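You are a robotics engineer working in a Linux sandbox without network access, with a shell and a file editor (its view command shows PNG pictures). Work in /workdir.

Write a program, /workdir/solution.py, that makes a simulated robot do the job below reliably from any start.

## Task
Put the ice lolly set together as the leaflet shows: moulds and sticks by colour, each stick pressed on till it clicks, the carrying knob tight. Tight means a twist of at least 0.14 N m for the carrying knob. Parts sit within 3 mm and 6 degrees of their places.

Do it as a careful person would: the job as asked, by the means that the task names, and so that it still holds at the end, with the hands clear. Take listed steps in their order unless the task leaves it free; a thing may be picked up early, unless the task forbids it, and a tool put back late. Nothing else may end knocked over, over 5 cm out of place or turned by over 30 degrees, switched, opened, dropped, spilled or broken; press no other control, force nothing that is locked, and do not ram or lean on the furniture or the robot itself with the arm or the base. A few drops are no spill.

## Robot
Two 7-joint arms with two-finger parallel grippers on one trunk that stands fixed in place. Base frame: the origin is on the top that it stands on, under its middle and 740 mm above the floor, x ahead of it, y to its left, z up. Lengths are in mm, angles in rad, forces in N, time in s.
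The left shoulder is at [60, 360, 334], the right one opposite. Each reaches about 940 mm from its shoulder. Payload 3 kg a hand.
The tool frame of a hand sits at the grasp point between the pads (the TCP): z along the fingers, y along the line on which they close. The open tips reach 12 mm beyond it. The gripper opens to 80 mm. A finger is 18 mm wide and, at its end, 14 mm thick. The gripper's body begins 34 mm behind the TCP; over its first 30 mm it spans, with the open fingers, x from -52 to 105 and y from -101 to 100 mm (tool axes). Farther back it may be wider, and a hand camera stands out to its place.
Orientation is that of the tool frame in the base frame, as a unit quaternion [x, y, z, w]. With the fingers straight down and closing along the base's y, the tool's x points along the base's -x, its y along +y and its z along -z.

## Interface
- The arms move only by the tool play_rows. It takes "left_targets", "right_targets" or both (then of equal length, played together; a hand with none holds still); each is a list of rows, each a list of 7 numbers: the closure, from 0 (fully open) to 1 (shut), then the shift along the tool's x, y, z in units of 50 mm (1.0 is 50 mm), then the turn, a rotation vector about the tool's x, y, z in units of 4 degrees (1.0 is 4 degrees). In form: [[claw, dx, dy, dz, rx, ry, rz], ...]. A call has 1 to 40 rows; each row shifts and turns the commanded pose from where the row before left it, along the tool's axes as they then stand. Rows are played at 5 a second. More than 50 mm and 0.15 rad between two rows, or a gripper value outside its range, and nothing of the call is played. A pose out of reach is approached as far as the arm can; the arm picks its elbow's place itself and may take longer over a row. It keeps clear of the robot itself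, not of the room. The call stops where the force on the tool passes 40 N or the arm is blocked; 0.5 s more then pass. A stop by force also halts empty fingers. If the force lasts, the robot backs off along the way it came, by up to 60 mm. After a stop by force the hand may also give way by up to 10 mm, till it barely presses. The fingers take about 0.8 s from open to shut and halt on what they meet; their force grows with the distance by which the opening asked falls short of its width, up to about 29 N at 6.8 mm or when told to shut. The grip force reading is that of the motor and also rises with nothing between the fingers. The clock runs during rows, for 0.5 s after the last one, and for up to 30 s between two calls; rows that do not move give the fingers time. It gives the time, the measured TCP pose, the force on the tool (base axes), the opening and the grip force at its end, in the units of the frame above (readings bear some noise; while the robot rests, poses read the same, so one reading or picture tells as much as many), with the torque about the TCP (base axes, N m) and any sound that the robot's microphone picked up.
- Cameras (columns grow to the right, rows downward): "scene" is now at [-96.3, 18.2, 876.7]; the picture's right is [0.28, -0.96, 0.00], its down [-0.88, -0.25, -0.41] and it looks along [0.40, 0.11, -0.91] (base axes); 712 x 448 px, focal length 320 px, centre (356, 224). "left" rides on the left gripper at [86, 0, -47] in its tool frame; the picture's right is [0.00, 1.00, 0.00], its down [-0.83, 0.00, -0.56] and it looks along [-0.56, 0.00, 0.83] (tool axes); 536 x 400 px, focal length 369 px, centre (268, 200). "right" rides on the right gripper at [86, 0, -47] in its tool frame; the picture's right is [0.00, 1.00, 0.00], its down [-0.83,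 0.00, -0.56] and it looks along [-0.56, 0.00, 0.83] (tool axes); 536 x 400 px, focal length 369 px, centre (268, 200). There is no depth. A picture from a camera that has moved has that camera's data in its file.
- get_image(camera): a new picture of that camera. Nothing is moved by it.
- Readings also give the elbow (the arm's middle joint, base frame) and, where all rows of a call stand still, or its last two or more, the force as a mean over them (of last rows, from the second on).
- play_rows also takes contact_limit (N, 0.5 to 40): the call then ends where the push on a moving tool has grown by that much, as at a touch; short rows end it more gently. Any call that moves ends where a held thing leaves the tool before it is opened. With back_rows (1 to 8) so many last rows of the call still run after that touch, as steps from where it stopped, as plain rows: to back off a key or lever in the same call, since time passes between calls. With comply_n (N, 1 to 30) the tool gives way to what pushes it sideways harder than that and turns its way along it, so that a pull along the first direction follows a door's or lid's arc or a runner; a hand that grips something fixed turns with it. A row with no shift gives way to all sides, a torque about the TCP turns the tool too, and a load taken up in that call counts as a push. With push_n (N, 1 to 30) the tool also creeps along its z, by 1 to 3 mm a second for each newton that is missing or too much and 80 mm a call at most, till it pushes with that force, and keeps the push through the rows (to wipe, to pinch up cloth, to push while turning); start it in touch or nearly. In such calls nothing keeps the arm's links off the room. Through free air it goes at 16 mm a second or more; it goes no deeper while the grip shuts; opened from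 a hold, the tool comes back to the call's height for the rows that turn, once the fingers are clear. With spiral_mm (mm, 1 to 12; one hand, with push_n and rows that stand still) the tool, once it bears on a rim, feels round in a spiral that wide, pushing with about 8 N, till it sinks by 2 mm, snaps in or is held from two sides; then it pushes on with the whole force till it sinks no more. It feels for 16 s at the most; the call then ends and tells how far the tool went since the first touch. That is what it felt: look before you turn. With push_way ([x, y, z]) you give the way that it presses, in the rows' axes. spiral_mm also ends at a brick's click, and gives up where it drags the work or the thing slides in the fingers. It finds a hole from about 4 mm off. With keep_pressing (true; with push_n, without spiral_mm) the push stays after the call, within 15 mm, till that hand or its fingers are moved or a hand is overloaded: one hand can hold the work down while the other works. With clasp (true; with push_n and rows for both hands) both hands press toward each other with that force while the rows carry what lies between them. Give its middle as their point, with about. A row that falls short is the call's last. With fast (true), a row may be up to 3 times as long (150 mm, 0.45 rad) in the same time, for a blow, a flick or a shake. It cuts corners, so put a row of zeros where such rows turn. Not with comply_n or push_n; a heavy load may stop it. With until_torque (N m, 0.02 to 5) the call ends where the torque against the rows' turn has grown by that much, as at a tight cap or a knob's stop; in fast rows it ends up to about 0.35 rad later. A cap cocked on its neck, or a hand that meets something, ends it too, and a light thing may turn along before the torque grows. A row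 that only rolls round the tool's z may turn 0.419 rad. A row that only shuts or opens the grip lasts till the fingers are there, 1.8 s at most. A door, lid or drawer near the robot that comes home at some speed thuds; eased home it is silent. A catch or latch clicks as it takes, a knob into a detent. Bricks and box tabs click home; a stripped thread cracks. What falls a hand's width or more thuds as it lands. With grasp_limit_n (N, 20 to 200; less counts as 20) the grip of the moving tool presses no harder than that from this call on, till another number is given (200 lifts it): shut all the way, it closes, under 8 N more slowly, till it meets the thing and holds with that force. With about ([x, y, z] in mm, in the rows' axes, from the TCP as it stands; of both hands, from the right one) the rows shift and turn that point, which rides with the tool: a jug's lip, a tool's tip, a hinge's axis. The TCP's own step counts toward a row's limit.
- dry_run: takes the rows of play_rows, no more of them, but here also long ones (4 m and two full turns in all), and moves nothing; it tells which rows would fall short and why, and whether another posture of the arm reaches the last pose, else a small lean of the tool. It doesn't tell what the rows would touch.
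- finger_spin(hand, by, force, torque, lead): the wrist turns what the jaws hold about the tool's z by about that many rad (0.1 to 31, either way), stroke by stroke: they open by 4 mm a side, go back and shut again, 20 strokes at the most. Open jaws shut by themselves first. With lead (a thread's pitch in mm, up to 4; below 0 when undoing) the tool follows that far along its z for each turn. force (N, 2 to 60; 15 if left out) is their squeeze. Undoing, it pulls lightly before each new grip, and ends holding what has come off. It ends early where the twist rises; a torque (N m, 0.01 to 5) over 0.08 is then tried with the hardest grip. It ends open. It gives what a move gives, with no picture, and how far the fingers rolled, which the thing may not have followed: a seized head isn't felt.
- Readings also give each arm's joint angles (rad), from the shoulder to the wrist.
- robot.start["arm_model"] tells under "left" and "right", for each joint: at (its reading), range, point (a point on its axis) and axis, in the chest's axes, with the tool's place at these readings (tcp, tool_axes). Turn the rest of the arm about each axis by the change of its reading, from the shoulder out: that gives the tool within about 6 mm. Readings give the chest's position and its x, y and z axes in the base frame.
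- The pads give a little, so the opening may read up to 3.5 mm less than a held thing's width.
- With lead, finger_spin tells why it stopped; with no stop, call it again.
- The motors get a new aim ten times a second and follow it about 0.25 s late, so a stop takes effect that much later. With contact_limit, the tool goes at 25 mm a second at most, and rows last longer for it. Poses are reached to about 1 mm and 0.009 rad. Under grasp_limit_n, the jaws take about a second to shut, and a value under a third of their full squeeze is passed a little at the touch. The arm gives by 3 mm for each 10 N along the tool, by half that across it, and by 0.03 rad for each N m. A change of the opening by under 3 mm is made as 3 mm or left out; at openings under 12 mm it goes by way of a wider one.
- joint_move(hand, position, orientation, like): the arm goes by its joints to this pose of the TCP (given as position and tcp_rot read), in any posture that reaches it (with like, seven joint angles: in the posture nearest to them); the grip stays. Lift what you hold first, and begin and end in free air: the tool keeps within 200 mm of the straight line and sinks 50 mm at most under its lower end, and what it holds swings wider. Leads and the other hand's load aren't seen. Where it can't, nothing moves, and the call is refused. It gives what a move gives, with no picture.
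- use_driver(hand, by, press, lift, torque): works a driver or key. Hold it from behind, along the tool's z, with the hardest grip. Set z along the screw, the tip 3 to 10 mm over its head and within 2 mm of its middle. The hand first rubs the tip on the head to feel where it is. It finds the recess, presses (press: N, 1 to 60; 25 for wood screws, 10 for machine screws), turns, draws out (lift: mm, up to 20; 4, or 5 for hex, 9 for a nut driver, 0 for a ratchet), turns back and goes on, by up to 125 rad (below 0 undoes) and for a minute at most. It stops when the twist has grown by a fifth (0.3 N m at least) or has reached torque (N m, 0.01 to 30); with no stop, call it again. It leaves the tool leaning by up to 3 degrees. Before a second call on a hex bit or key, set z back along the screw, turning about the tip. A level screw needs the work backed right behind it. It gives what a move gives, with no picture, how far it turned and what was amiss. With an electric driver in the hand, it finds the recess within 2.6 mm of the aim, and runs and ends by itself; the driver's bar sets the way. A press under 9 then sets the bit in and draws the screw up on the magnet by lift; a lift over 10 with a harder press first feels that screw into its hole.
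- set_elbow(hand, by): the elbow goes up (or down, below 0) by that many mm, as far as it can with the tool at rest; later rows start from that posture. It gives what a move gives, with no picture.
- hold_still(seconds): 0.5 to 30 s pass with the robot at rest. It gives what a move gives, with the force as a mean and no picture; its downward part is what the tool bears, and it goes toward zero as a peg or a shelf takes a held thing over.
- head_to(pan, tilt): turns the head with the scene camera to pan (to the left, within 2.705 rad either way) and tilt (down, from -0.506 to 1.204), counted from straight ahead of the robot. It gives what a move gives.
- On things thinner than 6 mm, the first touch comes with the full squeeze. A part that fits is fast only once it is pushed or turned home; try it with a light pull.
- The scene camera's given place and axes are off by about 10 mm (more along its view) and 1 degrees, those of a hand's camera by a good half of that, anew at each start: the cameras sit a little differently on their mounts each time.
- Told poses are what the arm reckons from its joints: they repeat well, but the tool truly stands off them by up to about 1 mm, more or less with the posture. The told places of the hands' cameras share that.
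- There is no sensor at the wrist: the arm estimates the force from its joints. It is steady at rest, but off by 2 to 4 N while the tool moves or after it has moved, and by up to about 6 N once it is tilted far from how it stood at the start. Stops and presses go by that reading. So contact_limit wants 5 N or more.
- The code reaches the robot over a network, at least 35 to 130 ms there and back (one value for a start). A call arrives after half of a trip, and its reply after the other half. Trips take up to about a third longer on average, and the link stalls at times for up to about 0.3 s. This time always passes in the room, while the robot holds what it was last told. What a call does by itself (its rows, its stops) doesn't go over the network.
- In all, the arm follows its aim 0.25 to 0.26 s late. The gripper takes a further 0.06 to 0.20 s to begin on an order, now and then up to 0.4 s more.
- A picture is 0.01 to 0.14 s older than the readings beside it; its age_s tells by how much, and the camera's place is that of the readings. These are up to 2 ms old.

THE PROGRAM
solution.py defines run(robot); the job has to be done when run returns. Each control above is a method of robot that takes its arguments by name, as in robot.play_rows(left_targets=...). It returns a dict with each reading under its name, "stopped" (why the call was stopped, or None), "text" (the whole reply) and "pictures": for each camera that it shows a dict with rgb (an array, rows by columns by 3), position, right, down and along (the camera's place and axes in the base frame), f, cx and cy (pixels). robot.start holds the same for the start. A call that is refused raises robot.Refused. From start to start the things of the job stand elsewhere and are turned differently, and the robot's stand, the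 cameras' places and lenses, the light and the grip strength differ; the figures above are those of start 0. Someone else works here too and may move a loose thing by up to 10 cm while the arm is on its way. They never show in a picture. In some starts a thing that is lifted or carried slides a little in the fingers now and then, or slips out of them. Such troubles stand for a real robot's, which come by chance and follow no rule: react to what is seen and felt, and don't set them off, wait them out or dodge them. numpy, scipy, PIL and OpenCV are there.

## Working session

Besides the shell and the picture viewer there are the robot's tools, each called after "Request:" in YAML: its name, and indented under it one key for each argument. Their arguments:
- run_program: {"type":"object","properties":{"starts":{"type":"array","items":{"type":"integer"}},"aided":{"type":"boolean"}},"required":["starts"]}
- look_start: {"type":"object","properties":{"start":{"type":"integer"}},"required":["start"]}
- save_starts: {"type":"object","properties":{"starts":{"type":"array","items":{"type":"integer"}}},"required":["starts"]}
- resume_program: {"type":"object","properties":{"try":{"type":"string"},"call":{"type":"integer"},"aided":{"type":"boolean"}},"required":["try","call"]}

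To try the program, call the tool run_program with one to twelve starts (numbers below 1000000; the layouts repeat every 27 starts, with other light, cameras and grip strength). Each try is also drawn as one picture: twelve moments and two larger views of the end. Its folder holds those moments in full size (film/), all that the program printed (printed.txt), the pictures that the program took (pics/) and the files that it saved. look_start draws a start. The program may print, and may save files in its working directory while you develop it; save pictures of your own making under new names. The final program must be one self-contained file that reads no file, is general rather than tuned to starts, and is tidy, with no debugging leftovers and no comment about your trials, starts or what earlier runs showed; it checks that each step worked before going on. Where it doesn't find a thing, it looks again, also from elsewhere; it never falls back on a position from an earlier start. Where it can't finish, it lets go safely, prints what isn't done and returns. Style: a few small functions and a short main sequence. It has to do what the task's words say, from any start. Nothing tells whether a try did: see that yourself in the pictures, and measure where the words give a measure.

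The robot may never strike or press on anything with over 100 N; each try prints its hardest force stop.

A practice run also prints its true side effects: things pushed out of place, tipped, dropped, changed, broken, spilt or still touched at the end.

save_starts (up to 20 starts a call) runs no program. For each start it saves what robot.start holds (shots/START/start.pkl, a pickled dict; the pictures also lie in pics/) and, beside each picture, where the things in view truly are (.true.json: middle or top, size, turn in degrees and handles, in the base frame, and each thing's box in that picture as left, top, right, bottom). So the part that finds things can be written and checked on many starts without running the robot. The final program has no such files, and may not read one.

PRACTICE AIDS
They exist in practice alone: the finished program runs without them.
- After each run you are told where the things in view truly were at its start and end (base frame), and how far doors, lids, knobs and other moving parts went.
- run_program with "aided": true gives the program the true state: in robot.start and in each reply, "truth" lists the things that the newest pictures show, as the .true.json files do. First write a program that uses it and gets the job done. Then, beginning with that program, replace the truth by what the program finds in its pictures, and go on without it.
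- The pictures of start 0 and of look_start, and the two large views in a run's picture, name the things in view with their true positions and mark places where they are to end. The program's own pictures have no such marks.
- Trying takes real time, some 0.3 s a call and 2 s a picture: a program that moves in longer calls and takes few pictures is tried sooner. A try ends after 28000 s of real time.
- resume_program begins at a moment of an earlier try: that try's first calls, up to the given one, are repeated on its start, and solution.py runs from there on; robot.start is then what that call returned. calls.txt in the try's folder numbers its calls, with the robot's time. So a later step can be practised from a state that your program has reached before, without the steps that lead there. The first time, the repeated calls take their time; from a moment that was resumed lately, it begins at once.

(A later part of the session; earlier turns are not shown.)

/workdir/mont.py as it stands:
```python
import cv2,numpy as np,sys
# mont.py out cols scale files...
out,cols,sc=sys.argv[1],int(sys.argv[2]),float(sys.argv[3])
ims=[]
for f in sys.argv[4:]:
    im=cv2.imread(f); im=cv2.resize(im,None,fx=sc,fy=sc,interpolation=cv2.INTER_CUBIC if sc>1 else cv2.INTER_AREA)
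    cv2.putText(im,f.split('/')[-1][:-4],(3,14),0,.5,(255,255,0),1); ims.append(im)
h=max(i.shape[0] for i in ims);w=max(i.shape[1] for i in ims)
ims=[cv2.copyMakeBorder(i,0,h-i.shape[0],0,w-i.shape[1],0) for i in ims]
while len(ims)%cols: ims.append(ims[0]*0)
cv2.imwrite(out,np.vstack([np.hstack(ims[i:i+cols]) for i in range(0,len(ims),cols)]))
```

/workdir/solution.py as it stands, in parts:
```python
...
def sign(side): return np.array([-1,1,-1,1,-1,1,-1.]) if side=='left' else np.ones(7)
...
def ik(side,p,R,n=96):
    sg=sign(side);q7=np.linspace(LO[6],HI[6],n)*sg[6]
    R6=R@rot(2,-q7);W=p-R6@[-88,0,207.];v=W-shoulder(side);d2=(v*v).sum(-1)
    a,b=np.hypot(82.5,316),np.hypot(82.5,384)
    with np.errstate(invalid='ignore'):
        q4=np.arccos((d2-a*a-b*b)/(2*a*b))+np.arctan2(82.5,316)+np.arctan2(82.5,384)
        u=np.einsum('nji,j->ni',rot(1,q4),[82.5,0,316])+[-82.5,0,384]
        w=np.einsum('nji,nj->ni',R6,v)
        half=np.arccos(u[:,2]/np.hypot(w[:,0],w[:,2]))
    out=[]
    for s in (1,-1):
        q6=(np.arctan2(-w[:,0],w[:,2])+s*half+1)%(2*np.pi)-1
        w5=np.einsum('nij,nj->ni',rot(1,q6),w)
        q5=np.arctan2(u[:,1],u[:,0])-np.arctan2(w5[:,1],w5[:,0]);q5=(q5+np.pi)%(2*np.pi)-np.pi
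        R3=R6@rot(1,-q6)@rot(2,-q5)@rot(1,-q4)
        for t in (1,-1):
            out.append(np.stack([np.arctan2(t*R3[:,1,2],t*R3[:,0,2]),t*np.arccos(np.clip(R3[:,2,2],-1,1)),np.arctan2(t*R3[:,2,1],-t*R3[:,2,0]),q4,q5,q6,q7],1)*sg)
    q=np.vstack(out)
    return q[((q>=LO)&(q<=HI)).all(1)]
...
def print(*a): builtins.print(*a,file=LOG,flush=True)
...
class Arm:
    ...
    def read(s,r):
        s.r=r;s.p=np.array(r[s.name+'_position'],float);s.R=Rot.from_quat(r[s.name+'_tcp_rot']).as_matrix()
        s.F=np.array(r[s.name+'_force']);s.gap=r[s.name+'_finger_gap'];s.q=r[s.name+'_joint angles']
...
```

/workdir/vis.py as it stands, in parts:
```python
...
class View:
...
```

View /workdir/v/a.png

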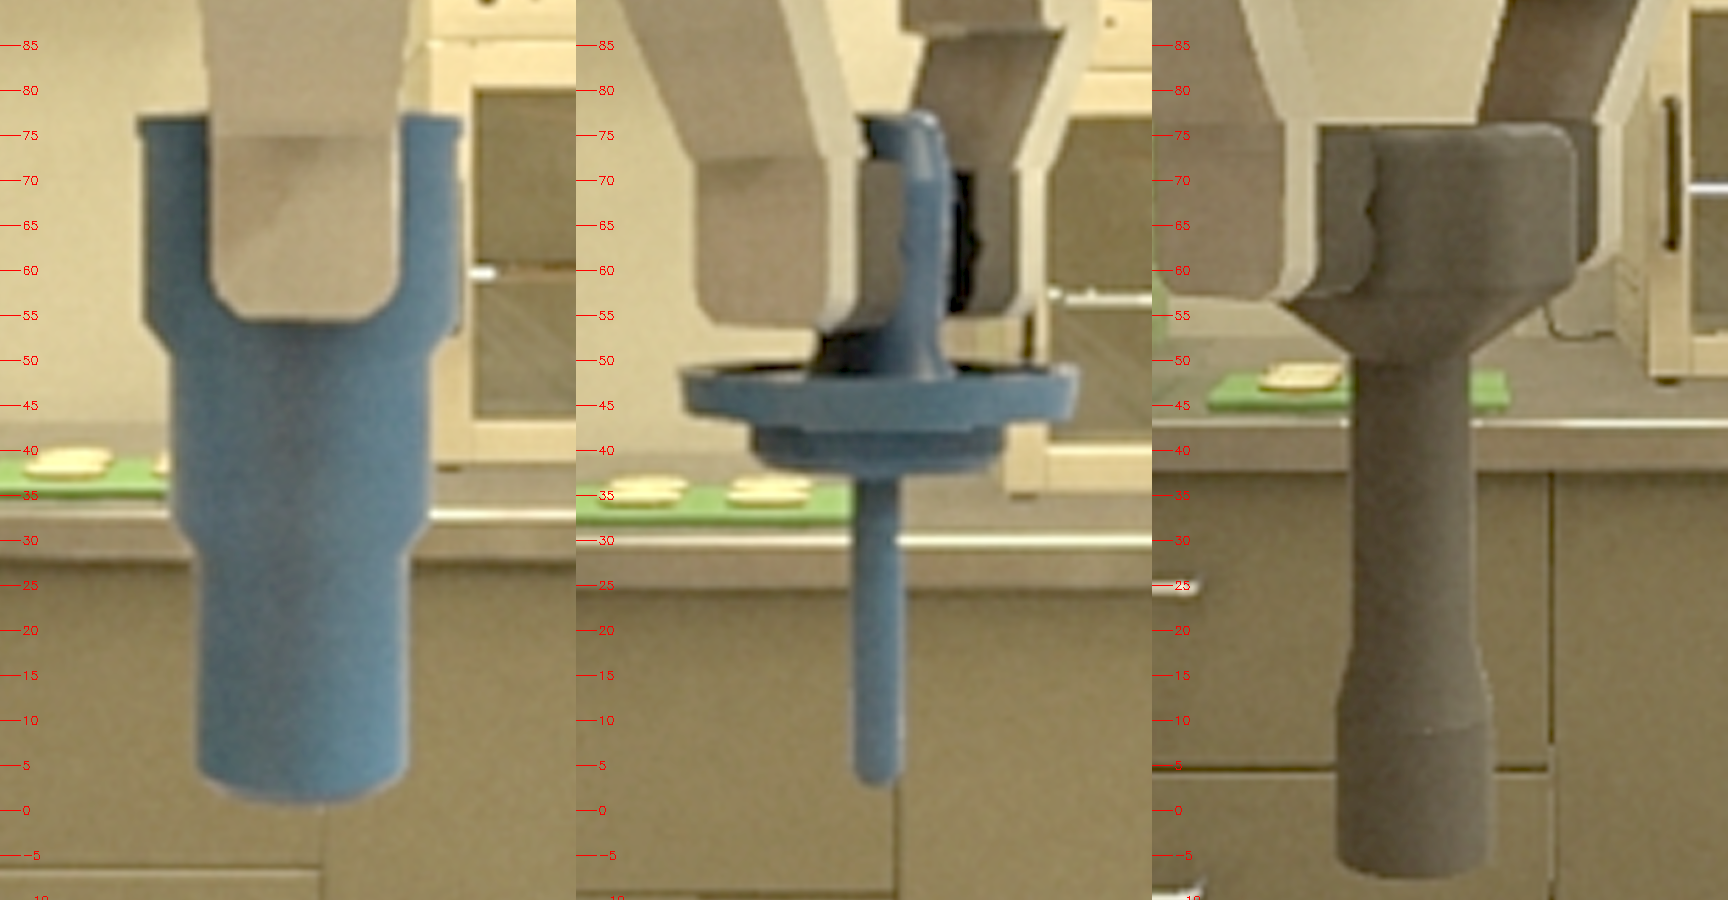

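```bash
cd /workdir; mkdir -p src
cat > src/1_geometry.py <<'E'
"""Assemble the ice lolly set: six moulds, six sticks and the carrying knob, in the leaflet's order.

Lengths are in mm and, unless a name says otherwise, in the robot's base frame.
"""
from dataclasses import dataclass, field, replace
from itertools import product

import cv2
import numpy as np
from scipy.optimize import least_squares
from scipy.spatial.transform import Rotation

# ---------------------------------------------------------------- geometry

EX, EY, UP = np.eye(3)
DOWN = np.diag([-1.0, 1.0, -1.0])
norm = np.linalg.norm


def unit(v):
    return v / np.maximum(norm(v, axis=-1, keepdims=True), 1e-9)


def turn(axis, degrees):
    return Rotation.from_rotvec(np.radians(degrees) * np.asarray(axis, float)).as_matrix()


def angle(a, b):
    return np.degrees(np.arccos(np.clip(unit(a) @ unit(b), -1, 1)))


def frame(axis, toward=EX):
    """Axes (as columns) with z along `axis` and x as near to `toward` as may be."""
    y = np.cross(axis, toward)
    y = unit(y if norm(y) > 1e-6 else np.cross(axis, toward + [0.3, 0.5, 0.7]))
    return np.stack([np.cross(y, axis), y, axis], 1)


def outside(excess):
    """Signed distance to a box, given by how much a point exceeds it along each axis."""
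    return norm(np.maximum(excess, 0), axis=-1) + np.minimum(excess.max(-1), 0)


# Outlines of the round things as (height, radius), from their lower end up.
PROFILES = {
    "mould": [(0, 10.6), (1.2, 11.9), (25.5, 11.9), (29.5, 14.7), (48, 14.7), (52, 17.6),
              (73, 17.6), (73.1, 18.1), (75, 18.1)],
    "stick": [(0, 1.5), (1.2, 2.75), (35.9, 2.75), (36, 13.6), (41.4, 14.4), (41.5, 21.9),
              (46.5, 22.4), (46.6, 7.7), (53, 6.7), (65, 7.6), (73.5, 7.5), (76, 5.5)],
    "knob": [(0, 7.9), (0.8, 8.6), (17, 8.6), (25, 6.7), (56.5, 6.7), (65, 18.4), (80.3, 18.4),
             (82, 16.7)],
    "socket": [(12, 19), (16, 16.5), (35, 16.5)],
    "plate": [(0, 87), (10, 87), (12, 85)],
    "post": [(12, 15), (19, 11), (50, 11), (50.1, 3.9), (64, 3.9)],
    "pin": [(0, 3.5), (30, 3.5)],
}
PROFILES = {kind: np.array(rows, float) for kind, rows in PROFILES.items()}
# The same things as stacks of cylinders (from, to, radius), for keeping clear of them.
DRUMS = {
    "mould": [(0, 28, 12), (28, 50, 15), (50, 75, 18.2)],
    "stick": [(0, 36, 3), (36, 42, 14.5), (41.5, 46.5, 22.5), (46, 76, 7.7)],
    "knob": [(0, 62, 8.6), (61, 82, 19)],
    "socket": [(12, 35, 17)],
    "plate": [(0, 12, 87)],
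    "post": [(12, 50, 11), (50, 64, 4)],
    "pin": [(0, 30, 3.5)],
}
BLOCKS = {"mould holder": (210, 210, 16), "stick holder": (150, 210, 44), "leaflet": (193, 420, 265)}
SOCKET_ORDER = ("yellow", "green", "blue", "purple", "white", "red")
SOCKET_CIRCLE = 62
SEAT_HEIGHT = {"mould": 12.3, "stick": 45.3, "knob": 50}


@dataclass
class Round:
    """A round thing: `foot` is the middle of its lower end, `axis` points to its upper end."""
    kind: str
    colour: str
    foot: np.ndarray
    axis: np.ndarray = field(default_factory=UP.copy)

    @property
    def name(self):
        return "carrying knob" if self.kind == "knob" else f"{self.colour} {self.kind}"

    @property
    def middle(self):
        return self.at(PROFILES[self.kind][[0, -1], 0].mean())

    def at(self, height):
        return self.foot + height * self.axis

    def moved(self, rotation, shift):
        return replace(self, foot=rotation @ self.foot + shift, axis=rotation @ self.axis)

    def polar(self, points):
        offset = points - self.foot
        height = offset @ self.axis
        return height, np.sqrt(np.maximum((offset * offset).sum(-1) - height ** 2, 0))

    def distance(self, points):
        height, radius = self.polar(points)
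        return np.min([outside(np.stack([abs(height - (low + high) / 2) - (high - low) / 2,
                                         radius - r], -1)) for low, high, r in DRUMS[self.kind]], 0)


@dataclass
class Block:
    """A holder or the leaflet (a wedge that leans back), standing on the table."""
    kind: str
    foot: np.ndarray
    yaw: float = 0.0

    def distance(self, points):
        size = np.array(BLOCKS[self.kind], float)
        local = (points - self.foot) @ turn(UP, self.yaw) - UP * size[2] / 2
        box = outside(abs(local) - size / 2)
        if self.kind != "leaflet":
            return box
        return np.maximum(box, local @ unit(np.array([-size[2], 0, size[0]])) - 3)


@dataclass
class Stand:
    """The stand with the (kind, colour) of all that is on it."""
    foot: np.ndarray
    yaw: float = 0.0
    fitted: tuple = ()

    def socket(self, colour):
        if colour not in SOCKET_ORDER:
            return self.foot
        bearing = np.radians(self.yaw + 60 * SOCKET_ORDER.index(colour))
        return self.foot + SOCKET_CIRCLE * np.array([np.cos(bearing), np.sin(bearing), 0])

    def seat(self, kind, colour):
        return Round(kind, colour, self.socket(colour) + UP * SEAT_HEIGHT[kind])

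    def rounds(self):
        return ([Round("plate", "white", self.foot), Round("post", "grey", self.foot)]
                + [Round("socket", colour, self.socket(colour)) for colour in SOCKET_ORDER]
                + [self.seat(*part) for part in self.fitted])


# ---------------------------------------------------------------- the arm's shape and joints

LOW = np.array([-2.862, -1.728, -2.862, 0.105, -2.862, -0.576, -3.648])
HIGH = np.array([2.862, 1.728, 2.862, 3.037, 2.862, 3.124, 2.077])
MIRROR = {"left": np.array([-1, 1, -1, 1, -1, 1, -1]), "right": np.ones(7)}
SHOULDER = {"left": np.array([60.0, 360, 334]), "right": np.array([60.0, -360, 334])}
UPPER_ARM, FOREARM, HAND = np.array([[82.5, 0, 316], [-82.5, 0, 384], [-88, 0, 207]])
CAMERA = np.array([86.0, 0, -47])


def joint(axis, radians):
    """Rotation matrices about a base axis (0, 1 or 2) for an array of angles."""
    i, j = (axis + 1) % 3, (axis + 2) % 3
    matrix = np.zeros(np.shape(radians) + (3, 3))
    matrix[..., axis, axis] = 1
    matrix[..., i, i] = matrix[..., j, j] = np.cos(radians)
    matrix[..., j, i] = np.sin(radians)
    matrix[..., i, j] = -np.sin(radians)
    return matrix


def forward(side, posture):
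    """Tool position, tool axes and balls (x, y, z, radius) that cover the arm's links."""
    q = np.asarray(posture) * MIRROR[side]
    base = joint(2, q[..., 0])
    upper = base @ joint(1, q[..., 1]) @ joint(2, q[..., 2])
    lower = upper @ joint(1, q[..., 3])
    twisted = lower @ joint(2, q[..., 4])
    hand = twisted @ joint(1, q[..., 5])
    elbow = SHOULDER[side] + upper @ UPPER_ARM
    wrist = elbow + lower @ FOREARM
    links = [(SHOULDER[side], base, [(0, -65, 0, 65), (0, 65, 0, 65)]),
             (SHOULDER[side], upper, [(0, 0, 120, 65), (0, 0, 220, 62)]),
             (elbow, lower, [(0, -50, 0, 62), (0, 50, 0, 62), (-82, 0, 100, 62), (-82, 0, 170, 58)]),
             (wrist, twisted, [(0, 45, -150, 48), (0, 80, -75, 40), (0, 65, 0, 58), (0, -10, 0, 55)]),
             (wrist, hand, [(-88, 0, -35, 50), (-88, 0, 25, 50)])]
    balls = []
    for origin, axes, local in links:
        for *centre, radius in local:
            place = origin + axes @ np.array(centre, float)
            balls.append(np.concatenate([place, np.full(place.shape[:-1] + (1,), radius)], -1))
    return wrist + hand @ HAND, hand @ joint(2, q[..., 6]), np.stack(balls, -2)


def postures(side, position, axes, count=90):
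    """All postures that put the tool at this pose, for `count` settings of the last joint."""
    roll = np.linspace(LOW[6], HIGH[6], count) * MIRROR[side][6]
    hand = axes @ joint(2, -roll)
    span = position - hand @ HAND - SHOULDER[side]
    a, b = norm(UPPER_ARM), norm(FOREARM)
    with np.errstate(invalid="ignore"):
        bend = (np.arccos(((span ** 2).sum(1) - a * a - b * b) / (2 * a * b))
                + np.arcsin(UPPER_ARM[0] / a) - np.arcsin(FOREARM[0] / b))
        in_forearm = UPPER_ARM @ joint(1, bend) + FOREARM
        in_hand = np.einsum("nji,nj->ni", hand, span)
        spread = np.arccos(in_forearm[:, 2] / np.hypot(in_hand[:, 0], in_hand[:, 2]))
    found = []
    for way in (1, -1):
        nod = (np.arctan2(-in_hand[:, 0], in_hand[:, 2]) + way * spread + 1) % (2 * np.pi) - 1
        seen = np.einsum("nij,nj->ni", joint(1, nod), in_hand) * np.sign(in_forearm[:, :1])
        twist = -np.arctan2(seen[:, 1], seen[:, 0])
        upper = hand @ joint(1, -nod) @ joint(2, -twist) @ joint(1, -bend)
        for lean in (1, -1):
            found.append(np.stack([np.arctan2(lean * upper[:, 1, 2], lean * upper[:, 0, 2]),
                                   lean * np.arccos(np.clip(upper[:, 2, 2], -1, 1)),
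                                   np.arctan2(lean * upper[:, 2, 1], -lean * upper[:, 2, 0]),
                                   bend, twist, nod, roll], 1))
    found = np.vstack(found) * MIRROR[side]
    return found[((found >= LOW) & (found <= HIGH)).all(1)]


def strain(posture):
    """How awkward a posture is: near the joints' ends, or far from elbow up and wrist straight."""
    room = np.minimum(posture - LOW, HIGH - posture)
    return ((np.maximum(0.4 - room, 0) ** 2).sum(-1) * 25 + 0.5 * posture[..., 2] ** 2
            + 0.15 * posture[..., 4] ** 2 + 0.1 * posture[..., 0] ** 2
            + 3 * np.maximum(0.9 - posture[..., 3], 0))


def hand_balls(gap):
    """Balls (x, y, z, radius) in the tool frame that cover the gripper at this opening."""
    finger = [(x, y, z, 3) for x, y, z in product((-6.5, 0, 6.5), (3, 7.5, 12), (9, 4, -1, -6))]
    finger += [(x, y + slant, z, 4) for x, y, (z, slant)
               in product((-6.5, 0, 6.5), (5, 12), ((-12, 2), (-18, 5), (-24, 8), (-31, 10)))]
    balls = [(x, way * (gap / 2 + y), z, r) for way in (1, -1) for x, y, z, r in finger]
    balls += [(x, y, -44, 10) for x, y in product((-11, 0, 11), np.linspace(-92, 92, 21))]
    balls += [(x, y, z, 16) for x, y, z in product((-15, 15), np.linspace(-87, 87, 10), (-68, -97))]
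    balls += [(-41, y, z, 14) for y, z in product((-8, 8), (-58, -75))]
    balls += [(91, 0, -57, 26), (62, 0, -73, 12), (45, 0, -84, 12), (0, 0, -140, 47),
              (0, 68, -135, 26), (0, -68, -135, 26)]
    return np.array(balls, float)


def part_balls(part):
    """Balls that cover a round part."""
    rim = frame(part.axis)[:, :2] @ [np.cos(np.arange(10) * np.pi / 5), np.sin(np.arange(10) * np.pi / 5)]
    balls = []
    for low, high, radius in DRUMS[part.kind]:
        size = min(radius, (high - low) / 2, 8)
        for height in np.linspace(low + size, high - size, 1 + int((high - low) / size / 1.5)):
            spokes = rim.T * (radius - size) if radius > size + 1 else np.zeros((1, 3))
            balls += [(*(part.at(height) + spoke), size) for spoke in spokes]
    return np.array(balls)


def carried(balls, position, axes):
    """Balls given in a tool frame, in the base frame (for one pose or an array of poses)."""
    centres = np.asarray(position)[..., None, :] + balls[:, :3] @ np.swapaxes(axes, -1, -2)
    return np.concatenate([centres, np.broadcast_to(balls[:, 3:], centres.shape[:-1] + (1,))], -1)


def clearance(balls, things):
    """The least distance from the balls to the table and these things."""
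    centres = balls[..., :3]
    gaps = centres[..., 2] - balls[..., 3]
    near = gaps < 180
    for thing in things:
        if isinstance(thing, Block):
            gaps = np.minimum(gaps, thing.distance(centres) - balls[..., 3])
            continue
        close = near & (norm(centres[..., :2] - thing.foot[:2], axis=-1) < balls[..., 3] + 130)
        gaps[close] = np.minimum(gaps[close], thing.distance(centres[close]) - balls[..., 3][close])
    return gaps.min(-1)


def separation(balls, others):
    """The least distance between two sets of balls."""
    apart = norm(balls[..., None, :3] - others[:, :3], axis=-1) - balls[..., None, 3] - others[:, 3]
    return apart.min((-1, -2))
E
cat > /tmp/t.py <<'E'
exec(open('src/1_geometry.py').read())
import time
np.set_printoptions(linewidth=200,precision=2,suppress=True)
rng=np.random.default_rng(0)
for side in ('left','right'):
  for i in range(3):
    q=rng.uniform(LOW,HIGH);p,R,b=forward(side,q);t=time.time();Q=postures(side,p,R,900);t=time.time()-t
    print(len(Q),abs(forward(side,Q)[0]-p).max().round(6),abs(Q-q).max(1).min().round(3),round(t,4))
for q in ([0,-.8,0,1.7,0,1.5,0],[-.3,-.7,0,1.6,0,1.7,0],[-.3,-.6,0,1.5,0,1.9,0]):
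    p,R,b=forward('right',q);print(p,R[:,2])
E
python3 /tmp/t.py
```

```text
572 0.0 0.461 0.0017
299 0.0 0.005 0.001
123 0.0 0.009 0.0009
769 0.0 0.001 0.0009
503 0.0 0.01 0.0009
609 0.0 0.05 0.0009
[ 345.02 -360.    823.46] [ 0.68  0.   -0.74]
[ 338.15 -446.04  800.15] [ 0.49 -0.15 -0.86]
[ 338.42 -446.13  779.15] [ 0.32 -0.1  -0.94]
```

```bash
cd /workdir; cat > src/3_motion.py <<'E'


# ---------------------------------------------------------------- moving an arm

PARKED = np.array([-0.3, -0.7, 0, 1.6, 0, 1.7, 0])
READY = np.array([0.35, -0.35, 0, 2.1, 0, 1.39, 0])
OPEN, SHUT = 80.0, 0.0


class Setback(Exception):
    """A step did not work out; looking again and starting it anew may help."""


@dataclass
class Goal:
    """A tool pose, the posture to take it in, and what that costs."""
    cost: float
    position: np.ndarray
    axes: np.ndarray
    posture: np.ndarray


class Arm:
    """One arm: its commanded pose, what it holds, and the moves that it can make."""

    def __init__(self, robot, side, table):
        self.robot, self.side, self.table = robot, side, table
        self.other = None
        self.held = None
        self.opening = OPEN
        self.camera_fix = np.zeros(6)
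        self.read(robot.start)
        self.position, self.axes = self.measured

    def read(self, reply):
        self.measured = (np.array(reply[self.side + "_position"], float),
                         Rotation.from_quat(reply[self.side + "_tcp_rot"]).as_matrix())
        self.posture = np.array(reply[self.side + "_joint angles"], float)
        self.force = np.array(reply[self.side + "_force"], float)
        self.gap = reply[self.side + "_finger_gap"]
        if self.held and ("left the tool" in (reply["stopped"] or "") or self.gap < 1.5):
            lost, self.held = self.held, None
            self.position, self.axes = self.measured
            raise Setback(f"the {lost.name} slipped out of the fingers")
        return reply

    def play(self, rows, **options):
        """Play rows of (shift in mm, turn in degrees), given in the tool's axes."""
        claw = 1 - self.opening / OPEN
        rows = [[claw, *(np.array(row[:3]) / 50).tolist(), *(np.array(row[3:]) / 4).tolist()] for row in rows]
        reply = self.read(self.robot.play_rows(**{self.side + "_targets": rows}, **options))
        if reply["stopped"] or "push_n" in options:
            self.position, self.axes = self.measured
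        return reply

    def line(self, position, axes=None, step=25, **options):
        """Move the tool along a straight line; returns why it was stopped, if it was."""
        axes = self.axes if axes is None else axes
        shift = position - self.position
        spin = np.degrees(Rotation.from_matrix(self.axes.T @ axes).as_rotvec())
        count = int(np.clip(np.ceil(max(norm(shift) / step, norm(spin) / 6)), 1, 40))
        rows = [[*(shift @ self.axes @ turn(spin, i / count) / count), *(spin / count)] for i in range(count)]
        self.position, self.axes = position, axes
        return self.play(rows, **options)["stopped"]

    def grip(self, opening):
        self.opening = opening
        self.play([np.zeros(6)])
        return self.gap

    def tool_balls(self, gap=None):
        balls = hand_balls(self.gap if gap is None else gap)
        return np.vstack([balls, part_balls(self.held)]) if self.held else balls

    def body(self, posture=None):
        """Balls that cover the whole arm, with what it holds."""
        position, axes, links = forward(self.side, self.posture if posture is None else posture)
        return np.concatenate([links, carried(self.tool_balls(), position, axes)], -2)

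    def best_posture(self, position, axes, things=(), rivals=None):
        """The easiest posture for a tool pose in which the links stay clear, as a Goal, or None."""
        found = postures(self.side, position, axes)
        costs = strain(found)
        order = np.argsort(costs)[:25]
        if not len(order):
            return None
        links = forward(self.side, found[order])[2]
        free = clearance(links, things) > 20
        free &= separation(links[:, 4:], TRUNK if rivals is None else np.vstack([TRUNK, rivals])) > 12
        best = order[free.argmax()]
        return Goal(costs[best], position, axes, found[best]) if free.any() else None

    def follow(self, posture, position, axes):
        """The posture that a short straight move from `posture` would end in, or None."""
        found = postures(self.side, position, axes, 240)
        change = abs(found - posture) @ np.array([0.4, 1, 0.4, 1, 1, 1, 0.6])
        costs = strain(found) + 3 * change + np.where(change > 1.6, np.inf, 0)
        return found[costs.argmin()] if np.isfinite(costs).any() else None

    def raised(self, posture):
        """Postures like this one with the tool higher up."""
        position, axes, _ = forward(self.side, posture)
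        found = []
        for lift, draw in ((90, 0), (90, 0.1), (200, 0), (200, 0.15), (200, -0.2)):
            spot = position + UP * lift + (SHOULDER[self.side] - position) * [draw, draw, 0]
            found.append(self.follow(posture, spot, axes))
        return [posture for posture in found if posture is not None]

    def leg_is_free(self, start, end, things, rivals):
        """Whether the joints can go straight from one posture to another."""
        path = np.linspace(start, end, 6 + int(abs(end - start).max() * 14))
        position, axes, links = forward(self.side, path)
        if (position[:, 2].min() < position[[0, -1], 2].min() - 40
                or norm(position - np.linspace(position[0], position[-1], len(path)), axis=1).max() > 180):
            return False
        balls = np.concatenate([links[:, 4:], carried(self.tool_balls(), position, axes)], 1)
        rooms = (clearance(balls, things), separation(balls[:, ::2], rivals),
                 separation(balls[:, 10::2], links[0, :2]))
        return all(room.min() >= min(30, room[[0, -1]].min() - 2) for room in rooms)

    def routes(self, goal):
        """Free chains of postures that lead to the goal, the shortest first."""
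        things, rivals = self.table.things(), np.vstack([TRUNK, self.other.body()[::3]])
        hubs = [READY, np.append(READY[:6], self.posture[6]), np.append(READY[:6], goal[6]), PARKED]
        stops = [[None] + self.raised(self.posture), [None] + hubs, [None] + self.raised(goal)]
        chains = [[self.posture] + [q for q in chain if q is not None] + [goal] for chain in product(*stops)]
        known = {}

        def free(start, end):
            key = start.tobytes(), end.tobytes()
            if key not in known:
                known[key] = self.leg_is_free(start, end, things, rivals)
            return known[key]

        chains.sort(key=lambda chain: abs(np.diff(chain, axis=0)).sum() + len(chain))
        return (chain[1:] for chain in chains if all(map(free, chain, chain[1:])))

    def swing(self, position, axes, posture):
        reply = self.robot.joint_move(hand=self.side, position=position.tolist(), like=posture.tolist(),
                                      orientation=Rotation.from_matrix(axes).as_quat().tolist())
        self.position, self.axes = position, axes
        if self.read(reply)["stopped"]:
            self.position, self.axes = self.measured
            raise Setback(f"the {self.side} arm was stopped on its way")

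    def travel(self, goal):
        """Go through free air to a Goal."""
        for _ in range(3):
            before = self.posture
            for chain, _ in zip(self.routes(goal.posture), range(6)):
                try:
                    for posture in chain[:-1]:
                        self.swing(*forward(self.side, posture)[:2], posture)
                    return self.swing(goal.position, goal.axes, goal.posture)
                except self.robot.Refused:
                    if self.posture is not before:
                        break
            if self.posture is before:
                break
        raise Setback(f"the {self.side} arm found no way")

    def park(self):
        if abs(self.posture - PARKED).max() > 0.3:
            self.travel(Goal(0, *forward(self.side, PARKED)[:2], PARKED))

    def look(self):
        """A new picture from this hand's camera."""
        reply = self.robot.get_image(camera=self.side)
        self.read(reply)
        return View(reply["pictures"][self.side], self.camera_fix)

    def viewpoints(self, target, distance, leans=(0, -15, 15, -30)):
        """Goals from which the camera sees the target from this far, the easiest first."""
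        things, balls = self.table.things(), self.tool_balls()
        standoff = CAMERA + distance * unit(np.array([-0.47, 0, 0.88]))
        goals = []
        for lean, yaw in product(leans, range(0, 360, 30)):
            axes = turn(UP, yaw) @ DOWN @ turn(EY, -lean)
            position = target - axes @ standoff
            hand = carried(balls, position, axes)
            if clearance(hand, things) > 25 and separation(hand, TRUNK) > 25:
                goal = self.best_posture(position, axes, things)
                if goal:
                    goals.append(replace(goal, cost=goal.cost + abs(lean) / 30))
        return sorted(goals, key=lambda goal: goal.cost)
E
cat >> src/1_geometry.py <<'E'


# Balls that cover the mast and the two arm bases.
TRUNK = np.array([(0, 0, z, 55) for z in range(30, 900, 50)]
                 + [(60, y, z, r) for y in (-360, 360) for z, r in ((0, 105), (80, 80), (160, 70), (240, 68),
                                                                    (334, 70))], float)
E
cat > /tmp/main.py <<'E'

import pickle,time
LOG=open('log.txt','w')
def log(*a): print(*a,file=LOG,flush=True)
class Table:
    def __init__(s,T):
        st=T['ice lolly stand'];s.stand=Stand(np.array(st['centre'])*[1,1,0.],st['yaw'])
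        s.blocks=[Block('leaflet',np.array([s.stand.foot[0]+180,s.stand.foot[1],0]))]
        if 'ice lolly set leaflet' in T: s.blocks=[Block('leaflet',np.array(T['ice lolly set leaflet']['centre'])*[1,1,0.])]
        s.parts=[Round('knob','grey',np.array(t['centre'])*[1,1,0.]+[0,0,16]) for n,t in T.items() if 'mould' in n or 'stick' in n or 'knob' in n]
    def things(s): return s.blocks+s.stand.rounds()+s.parts
def truth(r): return {t['name']:t for t in (r['truth']['things'] if isinstance(r['truth'],dict) else r['truth'])}
def run(robot):
    T=truth(robot.start);table=Table(T);log(robot.start['truth'] if isinstance(robot.start['truth'],dict) and 0 else type(robot.start['truth']))
    L,R=Arm(robot,'left',table),Arm(robot,'right',table);L.other,R.other=R,L
    data=[]
    def pic(cam,tag):
        r=robot.get_image(camera=cam);T.update(truth(r));p=dict(r['pictures'][cam]);p.update(cam=cam,tag=tag,truth=truth(r))
        if cam!='scene': p.update(tcp=r[cam+'_position'],rot=r[cam+'_tcp_rot'],gap=r[cam+'_finger_gap'])
        data.append(p)
    for A in (L,R): A.line(np.array([*A.position[:2],470.]),step=40)
    for A in (L,R): A.park()
    pic('scene','scene');L.table=R.table=table=Table(T)
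    def go(A,g):
        t=time.time()
        try: A.travel(g);log(A.side,g.position.round(),round(g.cost,2),g.posture.round(2),(A.measured[0]-g.position).round(1),round(time.time()-t,1));return True
        except Setback as e: log(e)
    for A,sg in ((L,1),(R,-1)):
        S=table.stand.foot
        for dx in (0,1):
            G=A.viewpoints(np.array([330+30*dx,S[1]+sg*(270+40*dx),0]),480,(-30,-15) if dx==0 else (0,-15))
            if G and go(A,G[0]): pic(A.side,'survey')
        L.table=R.table=table=Table(T)
        G=A.viewpoints(S+UP*35,225);used=[]
        for k in range(3):
            g=min(G,key=lambda g:g.cost+sum(np.exp(-(angle(g.axes[:,0],u.axes[:,0])/60)**2)*5 for u in used));used.append(g)
            if go(A,g): pic(A.side,'stand')
        G=A.viewpoints(S+UP*35,330,(-15,-30))
        if G and go(A,G[0]): pic(A.side,'stand')
        todo=[n for n,t in T.items() if ('knob' in n or ('lolly' in n and 'leaflet' not in n and 'stand' not in n and (t['tilt']>0 or 'white' in n)))]
        for n in todo:
            c=np.array(T[n]['centre']);o=np.hypot(*(c-SHOULDER[A.side])[:2]);o2=np.hypot(*(c-SHOULDER[A.other.side])[:2])
            if abs(o-520)>abs(o2-520): continue
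            G=A.viewpoints(c,210)
            if not G: log('no view',n);continue
            if go(A,G[0]): pic(A.side,n)
            g=min(G,key=lambda g:g.cost+np.exp(-(angle(g.axes[:,0],G[0].axes[:,0])/60)**2)*5)
            if go(A,g): pic(A.side,n)
        A.park()
    pickle.dump(dict(pics=data,truth=T),open('data.pkl','wb'))
E
cat src/1_geometry.py vis.py src/3_motion.py /tmp/main.py > solution.py; cp /tmp/main.py collect_main.py
```

```text
(no output)
```

Request:
run_program:
  starts: [0,11,22]
  aided: true

```text
start 0: the program crashed; ended at 10 s after 7 calls; force stops 0; side effects: none; picture: runs/012_start0/film.png
truly, at the start (base frame, mm): ice lolly stand middle [193.0, 59.0, 32.0], turned 103.0 degrees; red lolly mould middle [299.0, 304.0, 42.0], turned -94.0 degrees; yellow lolly mould middle [223.0, 379.0, 42.0], turned -94.0 degrees; green lolly mould middle [214.0, 239.0, 42.0], turned -94.0 degrees; blue lolly mould middle [294.0, 234.0, 42.0], turned -94.0 degrees; purple lolly mould middle [303.0, 374.0, 42.0], turned -94.0 degrees; white lolly mould middle [219.0, 309.0, 42.0], turned -94.0 degrees; red lolly stick middle [212.0, -248.0, 43.0], turned -171.0 degrees; yellow lolly stick middle [341.0, -116.0, 46.0], turned -91.0 degrees; green lolly stick middle [260.0, -184.0, 46.0], turned -91.0 degrees; blue lolly stick middle [261.0, -114.0, 46.0], turned -91.0 degrees; purple lolly stick middle [340.0, -186.0, 46.0], turned -91.0 degrees; white lolly stick middle [338.0, -256.0, 46.0], turned -91.0 degrees; carrying knob middle [419.0, 350.0, 22.0], turned -138.0 degrees; bread crumbs canister middle [750.0, -100.0, 285.0], turned 19.0 degrees; rice vinegar bottle middle [750.0, 250.0, 320.0], turned -11.0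 degrees
truly, at the end (base frame, mm): ice lolly stand middle [193.0, 59.0, 32.0], turned 103.0 degrees; red lolly mould middle [299.0, 304.0, 42.0], turned -94.0 degrees; yellow lolly mould middle [223.0, 379.0, 42.0], turned -94.0 degrees; green lolly mould middle [214.0, 239.0, 42.0], turned -94.0 degrees; blue lolly mould middle [294.0, 234.0, 42.0], turned -94.0 degrees; purple lolly mould middle [303.0, 374.0, 42.0], turned -94.0 degrees; white lolly mould middle [219.0, 309.0, 42.0], turned -94.0 degrees; red lolly stick middle [212.0, -248.0, 43.0], turned -171.0 degrees; yellow lolly stick middle [341.0, -116.0, 46.0], turned -91.0 degrees; green lolly stick middle [260.0, -184.0, 46.0], turned -91.0 degrees; blue lolly stick middle [261.0, -114.0, 46.0], turned -91.0 degrees; purple lolly stick middle [340.0, -186.0, 46.0], turned -91.0 degrees; white lolly stick middle [338.0, -256.0, 46.0], turned -91.0 degrees; carrying knob middle [419.0, 350.0, 22.0], turned -138.0 degrees; mould holder middle [294.0, 304.0, 15.0], turned -94.0 degrees
Traceback (most recent call last):
  File "solution.py", line 544, in run
    if G and go(A,G[0]): pic(A.side,'survey')
                         ~~~^^^^^^^^^^^^^^^^^
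  File "solution.py", line 531, in pic
    if cam!='scene': p.update(tcp=r[cam+'_position'],rot=r[cam+'_tcp_rot'],gap=r[cam+'_finger_gap'])
                                  ~^^^^^^^^^^^^^^^^^
KeyError: 'left_position'

start 11: the program crashed; ended at 10 s after 7 calls; force stops 0; side effects: none; picture: runs/012_start11/film.png
truly, at the start (base frame, mm): ice lolly stand middle [281.0, 127.0, 32.0], turned 90.0 degrees; red lolly mould middle [410.0, 340.0, 42.0], turned -90.0 degrees; yellow lolly mould middle [330.0, 410.0, 42.0], turned -90.0 degrees; green lolly mould middle [330.0, 270.0, 42.0], turned -90.0 degrees; blue lolly mould middle [410.0, 270.0, 42.0], turned -90.0 degrees; purple lolly mould middle [410.0, 410.0, 42.0], turned -90.0 degrees; white lolly mould middle [330.0, 340.0, 42.0], turned -90.0 degrees; red lolly stick middle [455.0, -271.0, 23.0], turned 5.0 degrees; yellow lolly stick middle [475.0, -32.0, 44.0], turned -53.0 degrees; green lolly stick middle [350.0, -120.0, 46.0], turned -90.0 degrees; blue lolly stick middle [288.0, -11.0, 24.0], turned -175.0 degrees; purple lolly stick middle [430.0, -120.0, 46.0], turned -90.0 degrees; white lolly stick middle [430.0, -190.0, 46.0], turned -90.0 degrees; carrying knob middle [511.0, 370.0, 24.0], turned 58.0 degrees; bread crumbs canister middle [850.0, -50.0, 285.0], turned 19.0 degrees; mould holder middle [405.0, 340.0, 15.0], turned -90.0 degrees
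truly, at the end (base frame, mm): ice lolly stand middle [281.0, 127.0, 32.0], turned 90.0 degrees; red lolly mould middle [410.0, 340.0, 42.0], turned -90.0 degrees; yellow lolly mould middle [330.0, 410.0, 42.0], turned -90.0 degrees; green lolly mould middle [330.0, 270.0, 42.0], turned -90.0 degrees; blue lolly mould middle [410.0, 270.0, 42.0], turned -90.0 degrees; purple lolly mould middle [410.0, 410.0, 42.0], turned -90.0 degrees; white lolly mould middle [330.0, 340.0, 42.0], turned -90.0 degrees; red lolly stick middle [455.0, -271.0, 23.0], turned 5.0 degrees; yellow lolly stick middle [475.0, -32.0, 44.0], turned -53.0 degrees; green lolly stick middle [350.0, -120.0, 46.0], turned -90.0 degrees; blue lolly stick middle [288.0, -11.0, 24.0], turned -175.0 degrees; purple lolly stick middle [430.0, -120.0, 46.0], turned -90.0 degrees; white lolly stick middle [430.0, -190.0, 46.0], turned -90.0 degrees; carrying knob middle [511.0, 370.0, 24.0], turned 58.0 degrees; mould holder middle [405.0, 340.0, 15.0], turned -90.0 degrees
Traceback (most recent call last):
  File "solution.py", line 544, in run
    if G and go(A,G[0]): pic(A.side,'survey')
                         ~~~^^^^^^^^^^^^^^^^^
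  File "solution.py", line 531, in pic
    if cam!='scene': p.update(tcp=r[cam+'_position'],rot=r[cam+'_tcp_rot'],gap=r[cam+'_finger_gap'])
                                  ~^^^^^^^^^^^^^^^^^
KeyError: 'left_position'

start 22: the program crashed; ended at 11 s after 7 calls; force stops 0; side effects: none; picture: runs/012_start22/film.png
truly, at the start (base frame, mm): ice lolly stand middle [341.0, -38.0, 32.0], turned 168.0 degrees; red lolly mould middle [334.0, 227.0, 42.0], turned -75.0 degrees; yellow lolly mould middle [238.0, 273.0, 42.0], turned -75.0 degrees; green lolly mould middle [275.0, 138.0, 42.0], turned -75.0 degrees; blue lolly mould middle [353.0, 159.0, 42.0], turned -75.0 degrees; purple lolly mould middle [315.0, 294.0, 42.0], turned -75.0 degrees; white lolly mould middle [257.0, 205.0, 42.0], turned -75.0 degrees; red lolly stick middle [268.0, -438.0, 23.0], turned -158.0 degrees; yellow lolly stick middle [380.0, -200.0, 46.0], turned -90.0 degrees; green lolly stick middle [300.0, -270.0, 46.0], turned -90.0 degrees; blue lolly stick middle [300.0, -200.0, 46.0], turned -90.0 degrees; purple lolly stick middle [380.0, -270.0, 46.0], turned -90.0 degrees; white lolly stick middle [368.0, -418.0, 24.0], turned -130.0 degrees; carrying knob middle [410.0, 299.0, 25.0], turned 60.0 degrees; ice lolly set leaflet middle [568.0, -23.0, 133.0], turned -90.0 degrees; stick holder middle [340.0, -270.0, 22.0], turned -90.0 degrees
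truly, at the end (base frame, mm): ice lolly stand middle [341.0, -38.0, 32.0], turned 168.0 degrees; red lolly mould middle [334.0, 227.0, 42.0], turned -75.0 degrees; yellow lolly mould middle [238.0, 273.0, 42.0], turned -75.0 degrees; green lolly mould middle [275.0, 138.0, 42.0], turned -75.0 degrees; blue lolly mould middle [353.0, 159.0, 42.0], turned -75.0 degrees; purple lolly mould middle [315.0, 294.0, 42.0], turned -75.0 degrees; white lolly mould middle [257.0, 205.0, 42.0], turned -75.0 degrees; red lolly stick middle [268.0, -438.0, 23.0], turned -158.0 degrees; yellow lolly stick middle [380.0, -200.0, 46.0], turned -90.0 degrees; green lolly stick middle [300.0, -270.0, 46.0], turned -90.0 degrees; blue lolly stick middle [300.0, -200.0, 46.0], turned -90.0 degrees; purple lolly stick middle [380.0, -270.0, 46.0], turned -90.0 degrees; white lolly stick middle [368.0, -418.0, 24.0], turned -130.0 degrees; carrying knob middle [410.0, 299.0, 25.0], turned 60.0 degrees; mould holder middle [329.0, 225.0, 15.0], turned -75.0 degrees
Traceback (most recent call last):
  File "solution.py", line 544, in run
    if G and go(A,G[0]): pic(A.side,'survey')
                         ~~~^^^^^^^^^^^^^^^^^
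  File "solution.py", line 531, in pic
    if cam!='scene': p.update(tcp=r[cam+'_position'],rot=r[cam+'_tcp_rot'],gap=r[cam+'_finger_gap'])
                                  ~^^^^^^^^^^^^^^^^^
KeyError: 'left_position'
```

```bash
cd /workdir
python3 - <<'E'
s=open('collect_main.py').read()
s=s.replace("p.update(tcp=r[cam+'_position'],rot=r[cam+'_tcp_rot'],gap=r[cam+'_finger_gap'])","A=L if cam=='left' else R;p.update(tcp=A.measured[0],rot=A.measured[1],gap=A.gap)")
s=s.replace("        if 'ice lolly set leaflet' in T","        if 'bread crumbs canister' in T: s.blocks=[Block('leaflet',np.array(T['bread crumbs canister']['centre'])*[1,1,0.]+[-235,160,0])]\n        if 'ice lolly set leaflet' in T")
open('collect_main.py','w').write(s)
s=open('src/3_motion.py').read()
s=s.replace("""        reply = self.robot.get_image(camera=self.side)
        self.read(reply)
        return View(reply["pictures"][self.side], self.camera_fix)""","""        return View(self.robot.get_image(camera=self.side)["pictures"][self.side], self.camera_fix)""")
open('src/3_motion.py','w').write(s)
E
cat src/1_geometry.py vis.py src/3_motion.py collect_main.py > solution.py
```

```text
(no output)
```

Request:
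run_program:
  starts: [0]
  aided: true

```text
start 0: the program ran to its end; ended at 112 s after 72 calls; force stops 0; side effects: none; picture: runs/013_start0/film.png
truly, at the start (base frame, mm): ice lolly stand middle [193.0, 59.0, 32.0], turned 103.0 degrees; red lolly mould middle [299.0, 304.0, 42.0], turned -94.0 degrees; yellow lolly mould middle [223.0, 379.0, 42.0], turned -94.0 degrees; green lolly mould middle [214.0, 239.0, 42.0], turned -94.0 degrees; blue lolly mould middle [294.0, 234.0, 42.0], turned -94.0 degrees; purple lolly mould middle [303.0, 374.0, 42.0], turned -94.0 degrees; white lolly mould middle [219.0, 309.0, 42.0], turned -94.0 degrees; red lolly stick middle [212.0, -248.0, 43.0], turned -171.0 degrees; yellow lolly stick middle [341.0, -116.0, 46.0], turned -91.0 degrees; green lolly stick middle [260.0, -184.0, 46.0], turned -91.0 degrees; blue lolly stick middle [261.0, -114.0, 46.0], turned -91.0 degrees; purple lolly stick middle [340.0, -186.0, 46.0], turned -91.0 degrees; white lolly stick middle [338.0, -256.0, 46.0], turned -91.0 degrees; carrying knob middle [419.0, 350.0, 22.0], turned -138.0 degrees; bread crumbs canister middle [750.0, -100.0, 285.0], turned 19.0 degrees; rice vinegar bottle middle [750.0, 250.0, 320.0], turned -11.0 degrees
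truly, at the end (base frame, mm): ice lolly stand middle [193.0, 59.0, 32.0], turned 103.0 degrees; red lolly mould middle [299.0, 304.0, 42.0], turned -94.0 degrees; yellow lolly mould middle [223.0, 379.0, 42.0], turned -94.0 degrees; green lolly mould middle [214.0, 239.0, 42.0], turned -94.0 degrees; blue lolly mould middle [294.0, 234.0, 42.0], turned -94.0 degrees; purple lolly mould middle [303.0, 374.0, 42.0], turned -94.0 degrees; white lolly mould middle [219.0, 309.0, 42.0], turned -94.0 degrees; red lolly stick middle [212.0, -248.0, 43.0], turned -171.0 degrees; yellow lolly stick middle [341.0, -116.0, 46.0], turned -91.0 degrees; green lolly stick middle [260.0, -184.0, 46.0], turned -91.0 degrees; blue lolly stick middle [261.0, -114.0, 46.0], turned -91.0 degrees; purple lolly stick middle [340.0, -186.0, 46.0], turned -91.0 degrees; white lolly stick middle [338.0, -256.0, 46.0], turned -91.0 degrees; carrying knob middle [419.0, 350.0, 22.0], turned -138.0 degrees
```

```bash
cd /workdir; D=$(ls -d runs/* | tail -1); cat $D/log.txt | cut -c1-150; P=$D/pics;  python3 mont.py v/a.png 5 .6 $(ls $P/*.png | grep -v 000_| sed -n '1,20p')
```

```text
<class 'list'>
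left [292. 329. 400.] 0.5 [ 0.07 -0.88  0.03  2.6   0.04  1.68  0.08] [-0.3 -0.1 -0.3] 1.8
left [481. 439. 376.] 0.0 [-0.21 -0.39  0.02  2.37  0.01  1.17 -2.81] [ 0.3  0.4 -0.3] 2.9
left [244.  30. 176.] 0.63 [ 0.62 -0.12  0.4   2.62  0.22  0.88 -2.81] [-0.9 -0.3  0.1] 1.4
left [203.  42. 186.] 0.67 [ 0.89 -0.22  0.26  2.68  0.1   0.93  0.02] [-0.4 -0.1 -0.5] 2.4
left [183.  42. 186.] 1.63 [ 0.08 -0.94  1.27  2.8   1.07  1.08  1.5 ] [-0.1  0.2 -0.2] 1.9
left [191.  62. 289.] 0.61 [ 0.97 -0.49  0.16  2.63  0.09  1.26  0.02] [ 0.2  0.1 -0.1] 1.5
the left arm found no way
the left arm found no way
left [ 338. -243.  184.] 0.11 [ 0.99  0.52  0.17  1.74 -0.11  0.89 -0.37] [0.4 0.4 0.1] 1.7
left [ 344. -267.  184.] 0.12 [ 1.06  0.58  0.1   1.62 -0.07  0.94 -3.  ] [0.2 0.3 0.2] 2.5
left [442. 350. 159.] 0.5 [ 0.04 -0.05 -0.02  2.59  0.01  0.86  0.02] [-0.4  0.5 -0.1] 4.5
left [467. 350. 152.] 0.54 [ 0.28  0.03 -0.25  2.52  0.02  0.86 -3.13] [ 0.  -0.1  0.1] 4.3
right [ 297. -230.  400.] 0.52 [ 0.33 -0.75  0.13  2.53  0.06  1.63 -0.11] [ 0.3  0.2 -0.4] 2.1
right [ 430. -372.  376.] 0.0 [ 0.02 -0.59 -0.04  2.52 -0.03  1.21 -2.1 ] [ 0.4 -0.1  0.2] 2.0
right [210.  49. 186.] 0.48 [ 1.78 -0.1  -0.57  2.6  -0.09  0.63 -1.33] [-0.1  0.4  0.2] 2.3
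right [210.  49. 186.] 0.65 [ 0.92 -0.09  0.25  2.6   0.48  0.65  1.31] [ 0.3 -0.4  0.4] 2.6
right [222. 110. 176.] 0.64 [ 0.9   0.22  0.33  2.2  -0.03  1.   -2.94] [-0.1  0.2  0.2] 7.3
right [189.  59. 289.] 0.64 [ 0.91 -0.23  0.27  2.42  0.34  1.07  0.98] [0.2 0.3 0.6] 4.6
the right arm found no way
right [239. 297. 179.] 0.64 [1.1  0.55 0.17 1.72 0.22 0.83 1.63] [-0.5 -0.1  0.1] 4.5
```

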